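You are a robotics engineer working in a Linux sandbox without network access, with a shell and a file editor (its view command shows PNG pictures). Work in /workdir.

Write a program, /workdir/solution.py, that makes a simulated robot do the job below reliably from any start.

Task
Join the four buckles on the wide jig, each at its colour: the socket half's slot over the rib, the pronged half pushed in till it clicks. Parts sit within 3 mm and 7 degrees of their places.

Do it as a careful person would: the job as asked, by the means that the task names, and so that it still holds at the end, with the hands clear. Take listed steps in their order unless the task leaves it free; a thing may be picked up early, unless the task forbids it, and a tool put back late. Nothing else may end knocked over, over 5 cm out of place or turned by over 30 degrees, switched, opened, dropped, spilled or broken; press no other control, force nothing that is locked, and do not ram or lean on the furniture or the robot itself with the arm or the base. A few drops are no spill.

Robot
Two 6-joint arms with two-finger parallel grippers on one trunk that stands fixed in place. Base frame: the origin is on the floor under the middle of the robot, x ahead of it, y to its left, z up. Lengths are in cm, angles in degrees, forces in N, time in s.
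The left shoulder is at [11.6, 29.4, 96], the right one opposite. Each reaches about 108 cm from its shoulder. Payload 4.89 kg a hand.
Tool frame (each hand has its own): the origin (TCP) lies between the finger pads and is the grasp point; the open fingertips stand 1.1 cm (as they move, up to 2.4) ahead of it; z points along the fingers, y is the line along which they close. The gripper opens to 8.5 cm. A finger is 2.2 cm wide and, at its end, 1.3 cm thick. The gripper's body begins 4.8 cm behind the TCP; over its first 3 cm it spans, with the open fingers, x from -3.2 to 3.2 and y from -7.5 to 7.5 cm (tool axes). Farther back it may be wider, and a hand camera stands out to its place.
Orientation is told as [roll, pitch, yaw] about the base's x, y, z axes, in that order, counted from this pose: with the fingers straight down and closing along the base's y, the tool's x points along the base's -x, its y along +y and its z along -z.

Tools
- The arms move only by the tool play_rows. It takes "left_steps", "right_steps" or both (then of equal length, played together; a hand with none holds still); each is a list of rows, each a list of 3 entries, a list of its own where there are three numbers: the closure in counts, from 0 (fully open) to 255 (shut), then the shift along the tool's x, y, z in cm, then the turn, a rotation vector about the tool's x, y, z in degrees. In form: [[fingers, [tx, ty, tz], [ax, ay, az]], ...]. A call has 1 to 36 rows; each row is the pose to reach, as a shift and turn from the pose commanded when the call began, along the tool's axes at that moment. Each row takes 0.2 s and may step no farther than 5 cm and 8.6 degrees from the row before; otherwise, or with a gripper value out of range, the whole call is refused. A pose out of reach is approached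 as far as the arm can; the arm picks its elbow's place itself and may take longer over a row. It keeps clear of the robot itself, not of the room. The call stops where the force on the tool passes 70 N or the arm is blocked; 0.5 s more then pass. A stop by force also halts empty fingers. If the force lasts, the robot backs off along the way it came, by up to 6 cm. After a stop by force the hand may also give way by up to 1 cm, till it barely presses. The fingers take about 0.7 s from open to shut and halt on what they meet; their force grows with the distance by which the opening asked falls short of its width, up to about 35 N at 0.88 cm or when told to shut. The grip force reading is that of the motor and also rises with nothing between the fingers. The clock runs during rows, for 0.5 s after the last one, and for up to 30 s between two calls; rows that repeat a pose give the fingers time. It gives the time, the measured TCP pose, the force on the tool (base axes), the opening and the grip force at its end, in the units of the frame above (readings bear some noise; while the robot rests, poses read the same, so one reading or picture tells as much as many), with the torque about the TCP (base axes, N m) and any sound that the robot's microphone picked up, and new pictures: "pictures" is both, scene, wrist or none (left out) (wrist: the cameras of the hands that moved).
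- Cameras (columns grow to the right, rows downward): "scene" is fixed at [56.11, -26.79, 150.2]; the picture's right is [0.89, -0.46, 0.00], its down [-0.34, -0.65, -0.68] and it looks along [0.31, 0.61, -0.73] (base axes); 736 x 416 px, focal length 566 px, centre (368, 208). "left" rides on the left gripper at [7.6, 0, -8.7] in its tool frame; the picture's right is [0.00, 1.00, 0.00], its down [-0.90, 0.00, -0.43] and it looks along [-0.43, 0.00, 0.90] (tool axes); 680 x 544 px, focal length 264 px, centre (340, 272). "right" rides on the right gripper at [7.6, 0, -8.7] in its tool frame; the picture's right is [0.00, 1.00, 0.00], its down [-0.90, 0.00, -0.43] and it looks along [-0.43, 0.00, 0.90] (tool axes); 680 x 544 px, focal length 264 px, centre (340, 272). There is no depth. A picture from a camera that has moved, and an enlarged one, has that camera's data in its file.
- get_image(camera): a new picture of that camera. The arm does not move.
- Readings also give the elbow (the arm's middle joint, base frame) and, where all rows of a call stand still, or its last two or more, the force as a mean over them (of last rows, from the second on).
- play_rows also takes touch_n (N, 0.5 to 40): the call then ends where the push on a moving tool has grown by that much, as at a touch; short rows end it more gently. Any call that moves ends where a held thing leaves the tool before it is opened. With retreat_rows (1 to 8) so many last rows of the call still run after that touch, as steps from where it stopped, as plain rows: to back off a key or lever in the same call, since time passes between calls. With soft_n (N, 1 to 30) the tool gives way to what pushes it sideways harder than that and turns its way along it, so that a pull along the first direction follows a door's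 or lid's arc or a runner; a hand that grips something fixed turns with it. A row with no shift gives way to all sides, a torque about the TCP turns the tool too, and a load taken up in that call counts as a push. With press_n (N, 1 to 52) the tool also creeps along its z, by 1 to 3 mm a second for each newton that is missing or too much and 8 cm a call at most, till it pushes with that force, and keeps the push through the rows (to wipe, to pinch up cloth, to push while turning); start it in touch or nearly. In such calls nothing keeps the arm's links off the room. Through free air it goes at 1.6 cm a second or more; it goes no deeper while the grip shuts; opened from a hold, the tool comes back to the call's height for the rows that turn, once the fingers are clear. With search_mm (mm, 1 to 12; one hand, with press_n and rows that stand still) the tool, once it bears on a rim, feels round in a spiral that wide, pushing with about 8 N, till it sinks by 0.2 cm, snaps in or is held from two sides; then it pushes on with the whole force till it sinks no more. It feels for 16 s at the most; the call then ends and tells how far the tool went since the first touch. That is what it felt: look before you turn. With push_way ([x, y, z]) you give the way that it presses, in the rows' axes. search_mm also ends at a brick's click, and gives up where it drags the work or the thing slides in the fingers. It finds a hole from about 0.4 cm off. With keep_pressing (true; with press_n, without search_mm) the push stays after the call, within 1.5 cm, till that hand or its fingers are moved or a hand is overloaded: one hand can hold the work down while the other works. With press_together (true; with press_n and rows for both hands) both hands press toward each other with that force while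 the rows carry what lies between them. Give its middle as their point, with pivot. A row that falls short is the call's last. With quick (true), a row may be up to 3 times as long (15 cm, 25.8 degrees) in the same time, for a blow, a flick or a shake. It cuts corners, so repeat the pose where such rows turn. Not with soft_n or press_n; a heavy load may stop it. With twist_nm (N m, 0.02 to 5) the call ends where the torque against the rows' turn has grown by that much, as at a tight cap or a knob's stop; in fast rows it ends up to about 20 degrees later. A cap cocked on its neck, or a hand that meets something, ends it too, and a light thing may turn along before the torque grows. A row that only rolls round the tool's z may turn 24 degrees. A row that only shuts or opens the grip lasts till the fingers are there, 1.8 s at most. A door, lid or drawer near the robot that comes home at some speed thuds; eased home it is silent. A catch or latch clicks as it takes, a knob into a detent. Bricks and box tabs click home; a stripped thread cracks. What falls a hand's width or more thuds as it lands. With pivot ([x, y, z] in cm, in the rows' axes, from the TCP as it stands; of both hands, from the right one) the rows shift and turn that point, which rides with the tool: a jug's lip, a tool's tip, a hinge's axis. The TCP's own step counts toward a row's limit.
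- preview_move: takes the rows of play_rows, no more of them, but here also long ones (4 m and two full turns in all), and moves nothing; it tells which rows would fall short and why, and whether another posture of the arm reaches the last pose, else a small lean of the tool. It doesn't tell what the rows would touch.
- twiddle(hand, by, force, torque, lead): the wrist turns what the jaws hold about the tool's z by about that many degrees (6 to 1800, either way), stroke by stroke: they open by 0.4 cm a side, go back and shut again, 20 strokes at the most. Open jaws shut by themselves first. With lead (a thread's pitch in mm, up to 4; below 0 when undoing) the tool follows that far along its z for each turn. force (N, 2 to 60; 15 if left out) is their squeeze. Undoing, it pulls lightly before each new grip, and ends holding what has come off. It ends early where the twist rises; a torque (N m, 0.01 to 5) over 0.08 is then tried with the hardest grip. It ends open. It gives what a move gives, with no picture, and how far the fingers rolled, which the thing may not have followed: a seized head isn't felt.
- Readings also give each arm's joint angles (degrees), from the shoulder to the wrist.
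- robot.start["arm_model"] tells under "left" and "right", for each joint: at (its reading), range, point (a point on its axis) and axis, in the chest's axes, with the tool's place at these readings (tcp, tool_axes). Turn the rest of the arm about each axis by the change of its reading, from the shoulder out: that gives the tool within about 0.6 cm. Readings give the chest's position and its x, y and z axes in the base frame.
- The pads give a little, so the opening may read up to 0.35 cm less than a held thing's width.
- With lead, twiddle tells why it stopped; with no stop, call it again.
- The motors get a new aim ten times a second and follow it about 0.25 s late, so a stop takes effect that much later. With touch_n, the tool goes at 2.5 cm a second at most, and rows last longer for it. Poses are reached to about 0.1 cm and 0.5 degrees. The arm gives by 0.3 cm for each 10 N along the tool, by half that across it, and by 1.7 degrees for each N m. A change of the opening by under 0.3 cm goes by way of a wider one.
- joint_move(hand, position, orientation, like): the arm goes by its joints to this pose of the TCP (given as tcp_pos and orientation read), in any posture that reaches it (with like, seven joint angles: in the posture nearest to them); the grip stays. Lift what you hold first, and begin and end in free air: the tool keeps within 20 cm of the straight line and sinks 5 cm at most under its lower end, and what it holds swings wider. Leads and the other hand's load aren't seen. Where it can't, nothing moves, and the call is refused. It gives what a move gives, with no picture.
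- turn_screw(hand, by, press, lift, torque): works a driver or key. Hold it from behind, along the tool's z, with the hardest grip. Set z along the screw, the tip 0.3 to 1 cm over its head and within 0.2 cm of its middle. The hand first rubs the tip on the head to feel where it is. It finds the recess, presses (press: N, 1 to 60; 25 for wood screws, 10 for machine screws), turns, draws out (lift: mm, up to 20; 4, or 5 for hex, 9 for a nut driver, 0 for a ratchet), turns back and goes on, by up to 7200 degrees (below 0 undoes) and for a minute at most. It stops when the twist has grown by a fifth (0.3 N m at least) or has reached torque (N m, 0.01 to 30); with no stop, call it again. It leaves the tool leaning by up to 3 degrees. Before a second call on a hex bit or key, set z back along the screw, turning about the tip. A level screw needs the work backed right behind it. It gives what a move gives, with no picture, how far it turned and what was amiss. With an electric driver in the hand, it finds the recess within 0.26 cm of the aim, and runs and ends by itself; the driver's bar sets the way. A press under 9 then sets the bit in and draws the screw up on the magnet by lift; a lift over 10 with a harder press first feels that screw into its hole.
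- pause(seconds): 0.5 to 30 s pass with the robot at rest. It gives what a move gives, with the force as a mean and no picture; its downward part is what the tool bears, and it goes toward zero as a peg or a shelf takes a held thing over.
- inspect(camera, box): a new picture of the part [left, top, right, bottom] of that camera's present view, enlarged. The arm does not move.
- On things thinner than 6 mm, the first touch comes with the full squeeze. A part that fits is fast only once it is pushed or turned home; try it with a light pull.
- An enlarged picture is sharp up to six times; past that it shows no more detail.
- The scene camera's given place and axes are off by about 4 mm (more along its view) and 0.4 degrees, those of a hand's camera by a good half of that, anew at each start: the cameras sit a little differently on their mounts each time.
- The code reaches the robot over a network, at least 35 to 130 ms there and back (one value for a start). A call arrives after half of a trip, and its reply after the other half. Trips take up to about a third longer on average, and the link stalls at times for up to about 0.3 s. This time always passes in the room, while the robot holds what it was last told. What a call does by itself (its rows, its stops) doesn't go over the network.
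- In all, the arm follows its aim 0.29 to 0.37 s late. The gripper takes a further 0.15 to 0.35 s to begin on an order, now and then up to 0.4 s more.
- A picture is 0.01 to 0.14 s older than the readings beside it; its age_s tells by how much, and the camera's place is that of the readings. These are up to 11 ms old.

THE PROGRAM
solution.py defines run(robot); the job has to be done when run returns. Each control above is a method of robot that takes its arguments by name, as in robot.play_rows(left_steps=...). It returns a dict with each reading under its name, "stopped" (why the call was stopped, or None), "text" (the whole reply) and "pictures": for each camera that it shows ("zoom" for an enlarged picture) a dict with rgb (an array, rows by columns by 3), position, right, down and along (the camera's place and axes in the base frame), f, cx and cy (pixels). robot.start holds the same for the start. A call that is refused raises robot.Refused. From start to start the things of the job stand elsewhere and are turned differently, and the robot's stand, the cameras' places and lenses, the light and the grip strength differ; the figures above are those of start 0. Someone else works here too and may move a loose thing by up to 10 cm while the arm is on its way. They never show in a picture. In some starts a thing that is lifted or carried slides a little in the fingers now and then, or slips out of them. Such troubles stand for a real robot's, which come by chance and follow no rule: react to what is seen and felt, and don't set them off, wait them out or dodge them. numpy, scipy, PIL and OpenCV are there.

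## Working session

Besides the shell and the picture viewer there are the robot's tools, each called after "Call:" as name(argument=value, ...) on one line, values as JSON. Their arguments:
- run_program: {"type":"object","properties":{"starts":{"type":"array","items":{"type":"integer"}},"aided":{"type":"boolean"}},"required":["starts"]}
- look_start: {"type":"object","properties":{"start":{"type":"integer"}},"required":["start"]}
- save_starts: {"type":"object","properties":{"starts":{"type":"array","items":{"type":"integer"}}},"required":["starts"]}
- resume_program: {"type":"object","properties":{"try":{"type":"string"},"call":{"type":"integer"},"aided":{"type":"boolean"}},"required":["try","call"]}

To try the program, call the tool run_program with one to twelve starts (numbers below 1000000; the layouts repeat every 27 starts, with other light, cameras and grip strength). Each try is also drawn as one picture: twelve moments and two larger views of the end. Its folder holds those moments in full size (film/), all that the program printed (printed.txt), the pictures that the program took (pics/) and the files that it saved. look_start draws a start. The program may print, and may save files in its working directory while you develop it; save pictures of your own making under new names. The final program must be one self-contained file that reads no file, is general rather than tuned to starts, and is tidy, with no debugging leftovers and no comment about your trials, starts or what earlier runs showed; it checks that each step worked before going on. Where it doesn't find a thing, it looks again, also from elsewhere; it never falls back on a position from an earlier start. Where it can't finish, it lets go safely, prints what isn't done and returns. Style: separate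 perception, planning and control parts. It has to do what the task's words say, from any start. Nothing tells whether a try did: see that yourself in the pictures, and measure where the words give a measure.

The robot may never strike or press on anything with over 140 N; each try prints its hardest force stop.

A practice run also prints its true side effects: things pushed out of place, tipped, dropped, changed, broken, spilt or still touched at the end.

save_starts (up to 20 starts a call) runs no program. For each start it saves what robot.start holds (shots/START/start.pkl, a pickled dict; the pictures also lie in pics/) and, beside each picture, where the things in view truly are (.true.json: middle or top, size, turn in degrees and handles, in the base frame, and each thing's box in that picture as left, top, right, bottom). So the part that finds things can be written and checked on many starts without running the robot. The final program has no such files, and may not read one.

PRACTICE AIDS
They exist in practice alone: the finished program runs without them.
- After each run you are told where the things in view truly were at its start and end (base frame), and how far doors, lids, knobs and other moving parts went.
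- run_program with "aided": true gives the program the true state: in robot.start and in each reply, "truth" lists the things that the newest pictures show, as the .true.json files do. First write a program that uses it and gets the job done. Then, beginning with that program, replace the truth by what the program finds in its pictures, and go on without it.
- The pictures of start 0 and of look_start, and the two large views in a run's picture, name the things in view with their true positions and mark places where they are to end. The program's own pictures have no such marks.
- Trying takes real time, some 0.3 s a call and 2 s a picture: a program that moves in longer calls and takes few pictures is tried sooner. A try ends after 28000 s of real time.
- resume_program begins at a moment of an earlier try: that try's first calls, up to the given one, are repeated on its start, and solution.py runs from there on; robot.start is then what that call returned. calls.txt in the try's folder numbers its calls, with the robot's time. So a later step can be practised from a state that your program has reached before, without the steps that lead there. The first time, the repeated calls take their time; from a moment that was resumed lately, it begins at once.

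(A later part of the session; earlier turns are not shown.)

```bash
cd /workdir; cat src/b_perception.py
```

```text
# ======================================================================================
# Perception
# ======================================================================================

PALM_SLOPE = 0.68
Palette = namedtuple("Palette", "white green orange_hue")
PLAIN_PALETTE = Palette(np.ones(3), 0.09, 0.18)
Fit = namedtuple("Fit", "pose support seen")
Table = namedtuple("Table", "front right left bare")
TABLE_GRID = np.stack(np.meshgrid(np.arange(-45, 20, 0.5), np.arange(-50, 50, 0.5), [0.0],
                                  indexing="ij"), axis=-1)[:, :, 0]


class View:
    """A picture and its camera.  `mount` corrects the camera's given place."""

    def __init__(self, picture, tool=None, opening=None, mount=None):
        self.image = picture["rgb"].astype(np.float32)
        self.size = np.array(self.image.shape[1::-1])
        self.focal = picture["f"]
        self.centre = np.array([picture["cx"], picture["cy"]]) - 0.5
        axes = np.column_stack([picture["right"], picture["down"], picture["along"]])
        self.given = shift(*picture["position"])
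        self.given[:3, :3] = Rotation.from_matrix(axes).as_matrix()
        self.tool, self.opening = tool, opening
        self.remount(np.eye(4) if mount is None else mount)

    def remount(self, mount):
        self.camera = self.given @ mount
        self.eye = self.camera[:3, 3]
        self.clear = np.ones(self.image.shape[:2], np.float32)
        if self.tool is not None:
            self._hide_gripper()

    def _hide_gripper(self):
        half, tip = self.opening / 2, fingertip(self.opening)
        boxes = [((-1.2, 1.2), (half - 0.05, half + 0.75), (tip - 4.0, tip + 0.1)),
                 ((-1.2, 1.2), (half, half + FINGER_THICKNESS), (tip - 4.0, tip - 0.7)),
                 ((-1.5, 1.5), (half - 0.1, half + 3.2), (-4.8, tip - 3.4)),
                 ((-1.5, 1.7), (half, 7.5), (-5.5, tip - 4.1))]
        for box, sign in product(boxes, (-1, 1)):
            corners = np.array(list(product(*box))) * [1, sign, 1]
            pixels = self.project(place(self.tool, corners)).round().astype(np.int32)
            cv2.fillConvexPoly(self.clear, cv2.convexHull(pixels), 0)
        self.clear[max(0, int(self.centre[1] + PALM_SLOPE * self.focal)):] = 0

    def project(self, points, camera=None):
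        camera = self.camera if camera is None else camera
        local = (points - camera[:3, 3]) @ camera[:3, :3]
        return self.centre + self.focal * local[..., :2] / np.maximum(local[..., 2:], 0.1)

    def ray(self, pixel):
        return self.camera[:3, :3] @ np.append((pixel - self.centre) / self.focal, 1)

    def onto_level(self, points, height):
        """Where the lines of sight through these points cross a level plane."""
        rays = points - self.eye
        return self.eye + rays * (height - self.eye[2]) / rays[..., 2:]

    def pixels_per_cm(self, point):
        return self.focal / np.linalg.norm(point - self.eye)


def sample(image, pixels):
    """An image's values at these pixels; zero outside it."""
    grid = pixels.reshape(len(pixels), -1, 2).astype(np.float32)
    values = cv2.remap(image, grid[..., 0], grid[..., 1], cv2.INTER_LINEAR)
    return values.reshape(pixels.shape[:-1] + image.shape[2:])


# ---- colours -------------------------------------------------------------------------


def chroma(rgb):
    """Green, warm and blue tint, the hue from red (0) to yellow (1), and brightness."""
    total = rgb.sum(axis=-1) + 10
    r, g, b = np.moveaxis(rgb, -1, 0) / total
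    hue = (g - b) / np.maximum(r - np.minimum(g, b), 0.05)
    return g - (r + b) / 2, r - g, b - (r + g) / 2, hue, total / 3


def colour_maps(view, palette):
    """How much each pixel looks like the table, a neutral surface or one of the colours."""
    smooth = cv2.GaussianBlur(view.image, (0, 0), 0.7) / palette.white.astype(np.float32)
    green, warm, blue, hue, brightness = chroma(smooth)
    table = ramp(green, 0.3 * palette.green, 0.6 * palette.green) * ramp(blue, 0.1, 0.06)
    warmth, blueness = ramp(warm, 0.1, 0.2), ramp(blue, 0.08, 0.16)
    orange = ramp(hue, palette.orange_hue - 0.05, palette.orange_hue + 0.05)
    maps = {"table": table, "red": warmth * (1 - orange), "orange": warmth * orange,
            "blue": blueness, "brightness": brightness,
            "neutral": (1 - table) * ramp(warm, 0.12, 0.07) * ramp(blue, 0.1, 0.06)}
    return {name: values.astype(np.float32) for name, values in maps.items()}


def patch(extent, z, columns, rows, inset):
    x0, x1, y0, y1 = extent
    return raised(list(product(np.linspace(x0 + inset, x1 - inset, columns),
                               np.linspace(y0 + inset, y1 - inset, rows))), z)


MARK_POINTS = {colour: patch(mark_extent(colour), MARK_TOP, 2, 5, 0.45) for colour in LANE}
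PLATE_POINTS = patch((PLATE[0], -1.0) + PLATE[2:], PLATE_TOP, 5, 11, 1.0)
AROUND_PLATE = sample_edges(sides(rectangle(-13.5, 5.0, -17.0, 17.0), 0.0), 2.0).points


def learn_palette(view, jig):
    """This camera's colours, from the grey plate, the marks and the table round them."""
    def colour_at(points):
        pixels = view.project(place(jig, points))
        seen = sample(view.clear, pixels) > 0.9
        return np.median(sample(view.image, pixels[seen] if seen.any() else pixels), axis=0)

    white = colour_at(PLATE_POINTS)
    white = white / white.mean()
    hues = [chroma(colour_at(MARK_POINTS[colour]) / white)[3] for colour in ("red", "orange")]
    return Palette(white, chroma(colour_at(AROUND_PLATE) / white)[0], float(np.mean(hues)))


# ---- fitting known edges -------------------------------------------------------------


def edge_pixels(view, edges, poses):
    """Pixels of edge points and the edges' normals in the picture."""
    pixels = view.project(place(poses, edges.points))
    along = view.project(place(poses, edges.points + 0.02 * edges.tangents)) - pixels
    along /= np.linalg.norm(along, axis=-1, keepdims=True) + 1e-9
    return pixels, np.stack([-along[..., 1], along[..., 0]], axis=-1)


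def nearest_edges(view, pixels, normals, reach):
    """Offset of the best colour step along each normal, and whether there is one."""
    span = np.ceil(reach) + 5
    offsets = np.arange(-span, span + 0.25, 0.5)
    across = np.arange(-3, 4)[:, None, None] * normals[:, None, None, ::-1] * [1, -1]
    grid = pixels[:, None, None] + across + offsets[:, None] * normals[:, None, None]
    profiles = sample(view.image, grid).mean(axis=1)
    slope = np.linalg.norm(gaussian_filter1d(profiles, 1.6, axis=1, order=1), axis=2)
    peaks = np.zeros(slope.shape, bool)
    peaks[:, 1:-1] = (slope[:, 1:-1] >= slope[:, :-2]) & (slope[:, 1:-1] > slope[:, 2:])
    peaks &= (np.abs(offsets) <= reach) & (slope > max(0.5, 2.5 * np.percentile(slope, 30)))
    best = (peaks * np.sqrt(slope) * np.exp(-0.5 * (offsets / reach) ** 2)).argmax(axis=1)
    best = best.clip(1, len(offsets) - 2)
    rows = np.arange(len(pixels))
    before, top, after = (slope[rows, best + step] for step in (-1, 0, 1))
    between = 0.25 * (before - after) / np.minimum(before - 2 * top + after, -1e-6)
    return offsets[best] + between.clip(-0.5, 0.5), peaks[rows, best]


def plain_edges(view, edges, pose, body=None):
    """The edges that show from this view: not behind the body, nor blurred into a wall's foot."""
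    rays = place(inverse(pose), view.eye) - edges.points
    outward = np.cross(edges.tangents, (0, 0, 1))
    shown = abs(edges.walls) * (outward * rays).sum(axis=1) / np.linalg.norm(rays, axis=1)
    plain = np.where(edges.walls < 0, shown > 0.015, (shown < 0.015) | (shown > 0.15))
    if body is not None:
        at_top = edges.points + rays * (THICKNESS - edges.points[:, 2:]) / rays[:, 2:]
        plain &= ~((edges.points[:, 2] < THICKNESS - 0.01) & inside(body, at_top, -0.02))
    return plain


def match_edges(view, edges, pose, reach_cm, body=None):
    """Edge points in sight, which of them were found, where, and their normals."""
    pixels, normals = edge_pixels(view, edges, pose)
    reach = max(1.2, reach_cm * view.pixels_per_cm(place(pose, edges.points.mean(axis=0))))
    visible = plain_edges(view, edges, pose, body) & (sample(view.clear, pixels) > 0.99) & np.all(
        (pixels > reach + 4) & (pixels < view.size - reach - 5), axis=1)
    offsets, found = nearest_edges(view, pixels, normals, reach)
    return visible, visible & found, pixels + offsets[:, None] * normals, normals


def robust_step(residuals, spreads, drift, scale):
    """Minimise pixel residuals near zero, weighing outliers down; `spreads` is the prior."""
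    free = np.flatnonzero(spreads)
    at_rest = residuals(np.zeros(len(spreads)))
    jacobian = np.column_stack([(residuals(1e-3 * np.eye(len(spreads))[k]) - at_rest) / 1e-3
                                for k in free])
    prior = (scale / spreads[free]) ** 2
    step = np.zeros(len(free))
    for _ in range(5):
        weights = 1 / (1 + ((at_rest + jacobian @ step) / scale) ** 2)
        normal = jacobian.T @ (jacobian * weights[:, None]) + np.diag(prior)
        step = -np.linalg.solve(normal, jacobian.T @ (weights * at_rest) + prior * drift[free])
    full = np.zeros(len(spreads))
    full[free] = step
    return full


def fit_edges(views, edges, pose, spreads, reaches, body=None, mount=None):
    """Refine a pose; with `mount`, the camera's mounting too (six more `spreads`)."""
    spreads = np.asarray(spreads, float)
    pivot = edges.points.mean(axis=0)
    drift = np.zeros(len(spreads))
    for reach in reaches:
        matches = [match_edges(view, edges, pose, reach, body) for view in views]

        def residuals(step):
            points = place(pose @ twist(step[:6], pivot)[0], edges.points)
            nudge = np.eye(4) if mount is None else twist(step[6:])[0]
            return np.concatenate([
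                ((view.project(points[found], view.camera @ nudge) - pixels[found])
                 * normals[found]).sum(axis=1)
                for view, (_, found, pixels, normals) in zip(views, matches)])

        resolution = np.mean([view.pixels_per_cm(place(pose, pivot)) for view in views])
        step = robust_step(residuals, spreads, drift, max(0.4, reach * resolution / 4))
        drift += step
        pose = pose @ twist(step[:6], pivot)[0]
        if mount is not None:
            mount = mount @ twist(step[6:])[0]
            for view in views:
                view.remount(mount)
    matches = [match_edges(view, edges, pose, 0.035, body) for view in views]
    visible, found = (sum(match[k].sum() for match in matches) for k in (0, 1))
    plain = sum(plain_edges(view, edges, pose, body).sum() for view in views)
    fit = Fit(pose, found / max(visible, 1), visible / plain)
    return fit if mount is None else (fit, mount)


def likeliest(view, edges, poses, count):
    """The poses, unlike each other, whose edges lie best on the picture's edges."""
    resolution = view.pixels_per_cm(poses[0][:3, 3])
    smooth = cv2.GaussianBlur(np.sqrt(view.image), (0, 0), max(1.0, 0.05 * resolution))
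    dy, dx = np.gradient(smooth, axis=(0, 1))
    tensor = np.dstack([(dx * dx).sum(2), 2 * (dx * dy).sum(2), (dy * dy).sum(2)])
    tensor *= view.clear[..., None]
    sparse = np.flatnonzero(plain_edges(view, edges, poses[len(poses) // 2]))[::2]
    pixels, normals = edge_pixels(view, Edges(*(column[sparse] for column in edges)), poses)
    nx, ny = normals[..., 0], normals[..., 1]
    energy = (sample(tensor, pixels) * np.stack([nx * nx, nx * ny, ny * ny], axis=-1)).sum(axis=-1)
    scores = (np.maximum(energy, 0) ** 0.2).mean(axis=1)
    chosen = []
    while len(chosen) < count and scores.max() > 0:
        best = scores.argmax()
        chosen.append(poses[best])
        apart = np.linalg.norm(pixels - pixels[best], axis=2).mean(axis=1)
        scores[apart < 0.12 * resolution] = 0
    return chosen


# ---- the jig and the table -----------------------------------------------------------

JIG_EDGES = jig_edges()


def spot_jig(view):
    """Rough pose of the jig from any two of its colour marks; None if it is not in sight."""
    maps = colour_maps(view, PLAIN_PALETTE)
    rays = {}
    for colour in ("red", "blue", "orange"):
        blobs = (maps[colour] * view.clear > 0.5).astype(np.uint8)
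        _, _, stats, centres = cv2.connectedComponentsWithStats(blobs)
        rays[colour] = [view.ray(centre) for centre, area in zip(centres[1:], stats[1:, 4])
                        if 8 <= area <= 2500 and view.ray(centre)[2] < -0.1]
    poses = []
    for left, right in combinations(rays, 2):
        for a, b in product(rays[left], rays[right]):
            a, b = a / -a[2], b / -b[2]
            depth = (LANE[left] - LANE[right]) / max(np.linalg.norm(a - b), 1e-6)
            mark = view.eye + depth * a
            if 50 < mark[2] < 100:
                yaw = np.degrees(np.arctan2(*(a - b)[1::-1])) - 90
                poses.append(shift(*mark) @ turn(yaw=yaw) @ shift(-1.9, -LANE[left], -MARK_TOP))
    if not poses:
        return None
    poses = np.array(poses)

    def share(name, points):
        return sample(maps[name] * view.clear, view.project(place(poses, points))).mean(axis=1)

    marks = sum(share(colour, MARK_POINTS[colour]) for colour in rays) / len(rays)
    scores = marks * share("neutral", PLATE_POINTS) * share("table", AROUND_PLATE)
    return poses[scores.argmax()] if scores.max() > 0.22 else None


def fit_jig(view, rough):
    nearby = twist(list(product(np.arange(-0.6, 0.7, 0.2), np.arange(-0.6, 0.7, 0.2),
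                                np.arange(-0.9, 1.0, 0.3), [0], [0], (-1, 0, 1))))
    fits = [fit_edges([view], JIG_EDGES, pose, (2, 2, 2, 0, 0, 5), (0.4, 0.3, 0.2, 0.15))
            for pose in likeliest(view, JIG_EDGES, rough @ nearby, 3) + [rough]]
    return max(fits, key=lambda fit: fit.support)


def calibrate(views, jig):
    """Fit the jig's pose and the hand camera's mounting error to views from several sides."""
    spreads = (2, 2, 2, 0, 0, 5) + (0.3,) * 3 + (0.3,) * 3
    return fit_edges(views, JIG_EDGES, jig, spreads, (0.9, 0.7, 0.5, 0.4, 0.3, 0.2, 0.15, 0.1, 0.08),
                     mount=np.eye(4))


def map_table(view, jig, palette):
    """The bare table round the jig and where it ends, in the jig's frame."""
    pixels = view.project(place(jig, TABLE_GRID))
    bare = sample(colour_maps(view, palette)["table"] * view.clear, pixels) > 0.5
    solid = cv2.morphologyEx(bare.astype(np.uint8), cv2.MORPH_OPEN, np.ones((3, 3), np.uint8))
    _, labels, stats, _ = cv2.connectedComponentsWithStats(solid)
    solid = labels == 1 + stats[1:, 4].argmax()
    x, y = TABLE_GRID[:, 0, 0], TABLE_GRID[0, :, 1]
    rows = [y[row] for row in solid[(x > -30) & (x < -5)] if row.any()]
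    columns = [x[column] for column in solid.T[np.abs(y) < 12] if column.any()]
    return Table(front=np.median([column[0] for column in columns]),
                 right=np.median([row[0] for row in rows]),
                 left=np.median([row[-1] for row in rows]), bare=solid)


# ---- the buckle halves ---------------------------------------------------------------

PLAN_SCALE = 8
TEMPLATE_REACH = 5.5
FLAT = (1, 1, 0, 0, 0, 10)
FREE = (1, 1, 1, 15, 15, 15)
FINE_REACHES = (0.2, 0.15, 0.1, 0.07, 0.05)
SURE_MERIT = 1.5
LEAST_MERIT = 1.2
Match = namedtuple("Match", "score view half spot yaw")


def body_extent(half):
    return None if half.kind == "socket" else (half.back, 0.0) + half.extent[2:]


def plan_map(view, maps, colour, jig, extent):
    """How much each spot of `extent` looks like this colour, seen from above."""
    x0, x1, y0, y1 = extent
    grid = np.stack(np.meshgrid(np.arange(x0, x1, 1 / PLAN_SCALE), np.arange(y0, y1, 1 / PLAN_SCALE),
                                [THICKNESS / 2]), axis=-1)[:, :, 0]
    points = place(jig, grid)
    pixels = view.project(points)
    clear = sample(view.clear, pixels)
    on_plate = place(inverse(jig), view.onto_level(points, jig[2, 3] + MARK_TOP))
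    if colour == "black":
        likeness, brightness = sample(maps["neutral"], pixels), sample(maps["brightness"], pixels)
        plate = inside(PLATE, on_plate, 0.1) & (clear > 0.9)
        if plate.any():
            level = np.percentile(brightness[plate], 75)
            likeness[plate] *= ramp(brightness[plate], 0.7 * level, 0.5 * level)
    else:
        likeness = sample(maps[colour], pixels)
    return (likeness * clear * ~inside(mark_extent(colour), on_plate, 0.1)).astype(np.float32)


def silhouette(view, half, pose, jig, spot):
    """Template for a plan map round `spot`: plus on the half, minus in a band round it."""
    size = int(2 * TEMPLATE_REACH * PLAN_SCALE) + 1
    shape = np.zeros((size, size), np.uint8)
    to_jig = inverse(jig)
    for outline, bottom, top in half.solids:
        rings = []
        for z in (bottom, top):
            seen = view.onto_level(place(pose, raised(outline, z)), jig[2, 3] + THICKNESS / 2)
            cells = (place(to_jig, seen)[:, :2] - spot + TEMPLATE_REACH) * PLAN_SCALE
            rings.append(cells)
        for blend in np.linspace(0, 1, 6):
            cv2.fillPoly(shape, [(rings[0] + blend * (rings[1] - rings[0])).round().astype(np.int32)], 1)
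    shape = cv2.blur(shape.astype(np.float32), (2, 2), anchor=(0, 0))
    shape = cv2.blur(shape, (2, 2), anchor=(1, 1)) ** 2
    band = cv2.dilate(shape, cv2.getStructuringElement(cv2.MORPH_ELLIPSE, (11, 11))) - shape
    return (shape - band) / shape.sum()


def resting_pose(view, half, jig, spot, yaw, height):
    """Pose of a level half at this height whose middle is seen over `spot`."""
    seen = place(jig, np.append(spot, THICKNESS / 2))
    middle = view.onto_level(seen, jig[2, 3] + height + THICKNESS / 2)
    return shift(*middle) @ turn(yaw=yaw_of(jig) + yaw) @ shift(*-half.middle)


def match_silhouette(view, maps, half, jig, extent):
    """The best few matches of a half's outline within `extent`."""
    likeness = plan_map(view, maps, half.colour, jig, widened(extent, TEMPLATE_REACH))
    window = (3 * PLAN_SCALE + 1,) * 2
    density = cv2.blur(likeness, window)
    margin = int(TEMPLATE_REACH * PLAN_SCALE)
    core = (density[margin:-margin, margin:-margin] > 0.3).astype(np.uint8)
    _, _, stats, centres = cv2.connectedComponentsWithStats(core)
    matches = []
    for (left, top, width, height, _), centre in zip(stats[1:], centres[1:]):
        if max(width, height) > 16 * PLAN_SCALE:
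            continue
        left, top = max(0, left - PLAN_SCALE), max(0, top - PLAN_SCALE)
        crop = likeness[top:top + height + 2 * (margin + PLAN_SCALE),
                        left:left + width + 2 * (margin + PLAN_SCALE)]
        spot = centre / PLAN_SCALE + [extent[0], extent[2]]
        for yaw in range(0, 360, 8):
            pose = resting_pose(view, half, jig, spot, yaw, 0.0)
            scores = cv2.matchTemplate(crop, silhouette(view, half, pose, jig, spot), cv2.TM_CCORR)
            _, score, _, cell = cv2.minMaxLoc(scores)
            found = np.add(cell, [left, top]) / PLAN_SCALE + [extent[0], extent[2]]
            matches.append(Match(score, view, half, found, yaw))
    distinct = []
    for match in sorted(matches, key=lambda match: -match.score):
        if match.score > 0.45 and len(distinct) < 4 and all(
                np.linalg.norm(match.spot - other.spot) > 2
                or abs((match.yaw - other.yaw + 180) % 360 - 180) > 30 for other in distinct):
            distinct.append(match)
    return distinct


def fit_level(match, jig):
    """Fit a half that lies level on the table or on the plate."""
    _, view, half, spot, yaw = match
    pose = resting_pose(view, half, jig, spot, yaw, PLATE_TOP if inside(PLATE, spot) else 0.0)
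    steps = np.arange(-0.3, 0.31, 0.1)
    nearby = twist(list(product(steps, steps, [0], [0], [0], range(-6, 7, 3))), half.middle)
    fits = [fit_edges([view], half.edges, start, FLAT, FINE_REACHES[1:], body_extent(half))
            for start in likeliest(view, half.edges, pose @ nearby, 2) or [pose]]
    return max(fits, key=lambda fit: fit.support)


def fit_leaning(match, jig):
    """Fit a half that may lie aslant on something."""
    _, view, half, spot, yaw = match
    steps, leans = (-0.3, -0.15, 0, 0.15, 0.3), (-24, -12, 0, 12, 24)
    nearby = twist(list(product(steps, steps, [0], leans, leans, (-6, 0, 6))), half.middle)
    poses = [resting_pose(view, half, jig, spot, yaw, height) for height in np.arange(0.4, 2.5, 0.5)]
    starts = [start for pose in poses for start in likeliest(view, half.edges, pose @ nearby, 2)]
    fits = [fit_edges([view], half.edges, start, FREE, (0.25,) + FINE_REACHES, body_extent(half))
            for start in starts or poses[:1]]
    return max(fits, key=lambda fit: fit.support)


def locate(views, palette, wanted, halves, jig, extent):
    """Give each wanted half the pose at which it is best seen, or None."""
    def taken(half, point):
        return any(other.colour == half.colour and other.covers(point) for other in halves)

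    matches = []
    for view in views:
        maps = colour_maps(view, palette)
        for half in wanted:
            half.pose = None
            matches += match_silhouette(view, maps, half, jig, extent)
    sightings = []
    for fitter, handicap, least in ((fit_level, 0.0, SURE_MERIT), (fit_leaning, 0.08, LEAST_MERIT)):
        for match in matches:
            if match.half.pose is None and not taken(match.half, place(jig, (*match.spot, 0))):
                fit = fitter(match, jig)
                sightings.append((match.score + fit.support * fit.seen - handicap, match.half, fit.pose))
        for merit, half, pose in sorted(sightings, key=lambda sighting: -sighting[0]):
            if half.pose is None and merit > least and not taken(half, place(pose, half.middle)):
                half.pose = pose


def fit_held(view, half, expected):
    """Pose of a half between the fingers, which may have slid or swung about the pads."""
    to_tool = inverse(view.tool) @ expected
    steps = np.arange(-0.75, 0.8, 0.125)
    pads = (0, 0, fingertip(view.opening) - 0.6)
    slips = twist(list(product(steps, [0], steps, [0], range(-20, 21, 5), [0])), pads)
    starts = [expected] + likeliest(view, half.edges, view.tool @ slips @ to_tool, 4)
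    closing = abs(to_tool[1, :3])
    spreads = np.hstack([0.3 - 0.1 * closing, 0.2 + 4 * closing])
    fits = [fit_edges([view], half.edges, start, spreads, FINE_REACHES, body_extent(half))
            for start in starts]
    return max(fits, key=lambda fit: round(fit.support, 2))


def fit_fitted(view, half, home):
    """Pose of a half that should be at its home, or a little short of it."""
    starts = [home @ shift(x) for x in np.arange(0, -1.3, -0.3)]
    fits = [fit_edges([view], half.joined_edges, start, FLAT, FINE_REACHES) for start in starts]
    return max(fits, key=lambda fit: round(fit.support, 2))
```

```bash
cd /workdir; cat src/c_planning.py
```

```text
# ======================================================================================
# Planning
# ======================================================================================

ARM_SIDE = {"left": 1, "right": -1}
ARM_BASE = {hand: np.array([6.0, 42.0 * side, 96.0]) for hand, side in ARM_SIDE.items()}
LONGEST_STRETCH = 80.8
WIDEST_ROLL = 170
CAMERA = np.array([7.6, 0.0, -8.7])
HAND_BALLS = np.array([(8.2, 0, -10, 3.2), (0, 0, -8, 3.7), (0, 0, -14, 4.2), (0, 0, -24.2, 5)]
                      + [(0, y, -6.5, 2.2) for y in (-5.5, 5.5)])
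HEADROOM = 2.6
CARD_LEAN = np.radians(24)
TRAVEL_HEIGHT = 4.0
CARRY_HEIGHT = 2.8
APPROACH_PLAY = 1.3
RELEASE_PLAY = 0.9
LEAST_FINGER_ROOM = 0.1

Posture = namedtuple("Posture", "stretch heading roll balls")
Grasp = namedtuple("Grasp", "tool width lengthwise cost")
Plan = namedtuple("Plan", "grasp goal final")


def above(pose, height):
    return shift(z=height) @ pose


# ---- the arm and the room round it ---------------------------------------------------


def posture(hand, poses):
    """How the arm stands at a stack of tool poses; `balls` (x, y, z, radius) enclose its end."""
    side, fingers = ARM_SIDE[hand], poses[:, :3, 2]
    wrist = poses[:, :3, 3] - 24.2 * fingers - ARM_BASE[hand]
    heading = np.arctan2(wrist[:, 1], wrist[:, 0]) + side * np.arcsin(
        13.4 / np.maximum(np.hypot(wrist[:, 0], wrist[:, 1]), 13.4))
    across = np.column_stack([-np.sin(heading), np.cos(heading), np.zeros(len(poses))])
    link = np.cross(fingers, across)
    link /= np.linalg.norm(link, axis=1, keepdims=True)
    joint = wrist - 10 * link
    forearm = joint + side * 13.4 * across
    roll = np.arctan2((link * poses[:, :3, 1]).sum(1), -(link * poses[:, :3, 0]).sum(1))
    housings = ARM_BASE[hand] + np.stack([joint, forearm], axis=1)
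    centres = np.concatenate([housings, place(poses, HAND_BALLS[:, :3])], axis=1)
    radii = np.broadcast_to(np.append([5.0, 5.5], HAND_BALLS[:, 3]), centres.shape[:2])
    return Posture(np.linalg.norm(forearm, axis=1), np.degrees(heading), np.degrees(roll),
                   np.dstack([centres, radii]))


def lean_and_yaw(hand, pose):
    """A tool's lean as a rotation vector, and its yaw counted the way the wrist rolls."""
    axis = np.cross([0, 0, -1], pose[:3, 2])
    lean = axis * np.arccos(np.clip(-pose[2, 2], -1, 1)) / max(np.linalg.norm(axis), 1e-9)
    yaw = yaw_of(Rotation.from_rotvec(-lean).as_matrix() @ (pose @ FINGERS_DOWN)[:3, :3])
    arm = posture(hand, pose[None])
    return np.degrees(lean), yaw + 360 * np.round((arm.heading[0] - arm.roll[0] - yaw) / 360)


def glide(hand, start, goal, step):
    """Poses on the straight way to a goal, turning without passing the wrist's limit."""
    a, b = (np.hstack([pose[:3, 3], *lean_and_yaw(hand, pose)]) for pose in (start, goal))
    change = b - a
    angle = np.linalg.norm(change[3:6]) + abs(change[6])
    count = int(max(np.linalg.norm(change[:3]) / step, angle / 8.0)) + 1
    states = a + np.linspace(0, 1, count + 1)[1:, None] * change
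    yaws = twist(np.column_stack([np.zeros((count, 5)), states[:, 6]]))
    return twist(states[:, :6]) @ yaws @ FINGERS_DOWN


def drawn_in(hand, pose, radius=45.0):
    """The same tool pose, pulled back toward the arm's own base."""
    reach = (pose[:3, 3] - ARM_BASE[hand]) * [1, 1, 0]
    return shift(*reach * min(0.0, radius / np.linalg.norm(reach) - 1)) @ pose


class Workspace:
    """Where one arm may go: in its reach, over the table, short of what stands round it."""

    def __init__(self, hand, jig, table=None):
        self.hand, self.jig, self.table = hand, jig, table

    def slack(self, poses):
        """Room to the nearest limit at each tool pose; below zero the pose is barred."""
        arm = posture(self.hand, poses)
        to_jig = inverse(self.jig)
        x, y, z = np.moveaxis(place(to_jig, arm.balls[..., :3]), -1, 0)
        radius = arm.balls[..., 3]
        # The instruction card may rise right behind the jig, leaning back.
        rooms = [(PLATE[1] - x) * np.cos(CARD_LEAN) + z * np.sin(CARD_LEAN) - radius,
                 2 * (z - radius - HEADROOM)]
        base = place(to_jig, ARM_BASE[self.hand])[1]
        if self.table is not None:
            # A wall may rise from a side of the table unless the arm itself comes from there.
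            for edge, way in ((self.table.left, 1), (self.table.right, -1)):
                if way * (edge - base) > 0:
                    rooms.append(way * (edge - y) - radius)
        return np.min([room.min(axis=1) for room in rooms]
                      + [LONGEST_STRETCH - arm.stretch, (WIDEST_ROLL - abs(arm.roll)) / 5], axis=0)

    def route(self, start, goal):
        """Waypoints to a goal, by way of the table's middle if need be; None if there are none."""
        least = min(0.0, self.slack(np.array([start, goal])).min()) - 0.15
        ways = [[goal]]
        for x, y in ((-16, 0), (-22, 0), (-22, -10)):
            height = min(start[2, 3], goal[2, 3]) + 2 - self.jig[2, 3]
            hub = place(self.jig, (x, y, max(height, 9.0)))
            ways.append([shift(*hub - pose[:3, 3]) @ pose for pose in (start, goal)] + [goal])
        for way in ways:
            legs = [glide(self.hand, a, b, 2.0) for a, b in zip([start] + way, way)]
            if self.slack(np.concatenate(legs)).min() > least:
                return way
        return None

    def viewpoint(self, target, distance, turns):
        """The first tool pose, of these (facing, tilt), that has a jig point well in view."""
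        sight = CAMERA + distance * np.array([-0.26, 0.0, 0.966])
        poses = np.array([self.jig @ shift(*target) @ tool_turn(*angles) @ shift(*-sight)
                          for angles in turns])
        return next(iter(poses[self.slack(poses) > 0.5]), None)


# ---- room for the fingers ------------------------------------------------------------


def jig_blocks(jig):
    bolts = [Block(jig, (x - 0.45, x + 0.45, y - 0.45, y + 0.45), jig[2, 3] + BOLT_TOP)
             for x, y in BOLTS]
    ribs = [Block(jig, rib_extent(colour), jig[2, 3] + RIB_TOP) for colour in LANE]
    return [Block(jig, PLATE, jig[2, 3] + PLATE_TOP)] + bolts + ribs


@lru_cache(maxsize=None)
def finger_points(width, play):
    """Points on the fingers, in the tool's frame, as they shut from `play` wider onto `width`."""
    points = []
    for opening in (width, width + play):
        for depth, thickness in ((0, 0.75), (0.35, 1.0), (0.7, FINGER_THICKNESS),
                                 (1.4, FINGER_THICKNESS), (2.2, FINGER_THICKNESS)):
            points += product(np.linspace(-PAD_HALF_WIDTH, PAD_HALF_WIDTH, 5),
                              np.outer((-1, 1), (opening / 2, opening / 2 + thickness)).ravel(),
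                              [fingertip(opening) - depth])
    return np.array(points)


def finger_room(jig, blocks, tool, width, play):
    """The fingers' least distance from these blocks and the table; heights count double."""
    points = place(tool, finger_points(width, play))
    rooms = [2 * (points[:, 2].min() - jig[2, 3])]
    for block in blocks:
        beside = distance_outside(block.extent, place(inverse(block.pose), points))
        rooms.append(np.maximum(beside, 2 * (points[:, 2] - block.top)).min())
    return min(rooms)


# ---- grasps --------------------------------------------------------------------------


def grasp_at(middle, facing, tilt, width, floor):
    """Tool pose whose pads bear on `middle` and end `floor` above the half's underside."""
    rotation = tool_turn(facing, tilt)
    pad = place(rotation, list(product(np.linspace(-PAD_HALF_WIDTH, PAD_HALF_WIDTH, 23), [0],
                                       fingertip(width) - np.linspace(0, 2, 21))))
    rise = floor - pad[:, 2].min()
    bearing = pad[pad[:, 2] + rise < THICKNESS].mean(axis=0)
    return shift(middle - bearing[0], -bearing[1], rise) @ rotation


@lru_cache(maxsize=None)
def grasps(half):
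    """All ways to hold a half, the most wanted first."""
    holds = [(hold, facing, half.width, 0.8 * rank)
             for rank, hold in enumerate(half.holds) for facing in (0, 180)]
    holds += [(np.mean(half.ends), facing, np.ptp(half.ends), 2.0) for facing in (-90, 90)]
    found = [Grasp(grasp_at(middle, facing, tilt, width, floor), width, facing % 180 != 0,
                   cost + abs(tilt + 20) / 50 + 4 * (floor - 0.25))
             for middle, facing, width, cost in holds
             for tilt in range(-45, 26, 5) for floor in (0.25, 0.55)]
    return sorted(found, key=lambda grasp: grasp.cost)


def entry(half):
    """Where a pronged half stands before its push, in the frame of its home."""
    return shift(-half.front - 0.3)


class Planner:
    """Chooses how to hold a half and where to take it."""

    def __init__(self, space, halves):
        self.space, self.jig, self.halves = space, space.jig, halves

    def blocks(self, half):
        return jig_blocks(self.jig) + [other.block() for other in self.halves
                                       if other is not half and other.pose is not None]

    def costs(self, half, pose, play, allowed):
        """What each allowed grasp costs with the half at this pose; infinite if it cannot be."""
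        options = grasps(half)
        tools = pose @ np.array([grasp.tool for grasp in options])
        slack = np.minimum(self.space.slack(tools), self.space.slack(above(tools, TRAVEL_HEIGHT)))
        middle = place(pose, half.middle)
        near = [block for block in self.blocks(half)
                if distance_outside(block.extent, place(inverse(block.pose), middle)) < 8]
        costs = np.full(len(options), np.inf)
        for k in np.flatnonzero((slack > 0) & allowed):
            room = finger_room(self.jig, near, tools[k], options[k].width, play)
            if room > LEAST_FINGER_ROOM:
                costs[k] = 5 * max(0, 0.45 - room) + 0.4 * max(0, 2 - slack[k])
        return costs

    def fitting_costs(self, half):
        """What each grasp costs when the half is brought home with it."""
        home = half.home(self.jig)
        own = np.array([grasp.cost for grasp in grasps(half)])
        if half.kind == "socket":
            return own + self.costs(half, home, RELEASE_PLAY, True)
        sideways = np.array([not grasp.lengthwise for grasp in grasps(half)])
        tools = home @ np.array([grasp.tool for grasp in grasps(half)])
        reached = self.space.slack(above(tools, TRAVEL_HEIGHT)) > 0.3
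        return own + self.costs(half, home @ entry(half), 0.0, sideways & reached)

    def direct(self, half):
        """A plan that takes the half home in one grasp, or None."""
        costs = self.fitting_costs(half)
        costs += self.costs(half, half.pose, APPROACH_PLAY, np.isfinite(costs))
        if np.isfinite(costs.min()):
            return Plan(grasps(half)[costs.argmin()], half.home(self.jig), True)
        return None

    def free_spots(self, half):
        """Spots of bare table in front of the jig, the roomiest and nearest first."""
        bare = cv2.distanceTransform(self.space.table.bare.astype(np.uint8), cv2.DIST_L2, 3) / 2
        spots, room = TABLE_GRID[::4, ::4].reshape(-1, 3), bare[::4, ::4].ravel()
        for block in self.blocks(half):
            local = place(inverse(block.pose) @ self.jig, spots)
            room = np.minimum(room, distance_outside(block.extent, local))
        lane = np.array([PLATE[0] - 5, LANE[half.colour] / 2, 0])
        merit = np.minimum(room, 6.0) - 0.08 * np.linalg.norm(spots - lane, axis=1)
        wanted = (room > 4.0) & (spots[:, 0] < PLATE[0])
        return spots[wanted][np.argsort(-merit[wanted])]

    def detour(self, half):
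        """A plan that lays the half on a free spot from which it can be taken home, or None."""
        fitting = self.fitting_costs(half)
        lifting = np.array([grasp.cost for grasp in grasps(half)])
        lifting += self.costs(half, half.pose, APPROACH_PLAY, True)
        if not np.isfinite(lifting.min()):
            return None
        plans = []
        for spot in self.free_spots(half)[:60:3]:
            for yaw in (0, -25, 25, -50, 50, -90, 90):
                goal = self.jig @ shift(*spot) @ turn(yaw=yaw) @ shift(-half.middle[0])
                laying = lifting + self.costs(half, goal, RELEASE_PLAY, lifting < lifting.min() + 2)
                if np.isfinite(laying.min()):
                    onward = fitting + self.costs(half, goal, APPROACH_PLAY, fitting < fitting.min() + 1)
                    plans.append((laying.min() + onward.min() + abs(yaw) / 200, laying.argmin(), goal))
            cost, index, goal = min(plans, key=lambda plan: plan[0], default=(np.inf, None, None))
            if np.isfinite(cost):
                return Plan(grasps(half)[index], goal, False)
        return None

    def plan(self, half):
        return self.direct(half) or self.detour(half)
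```

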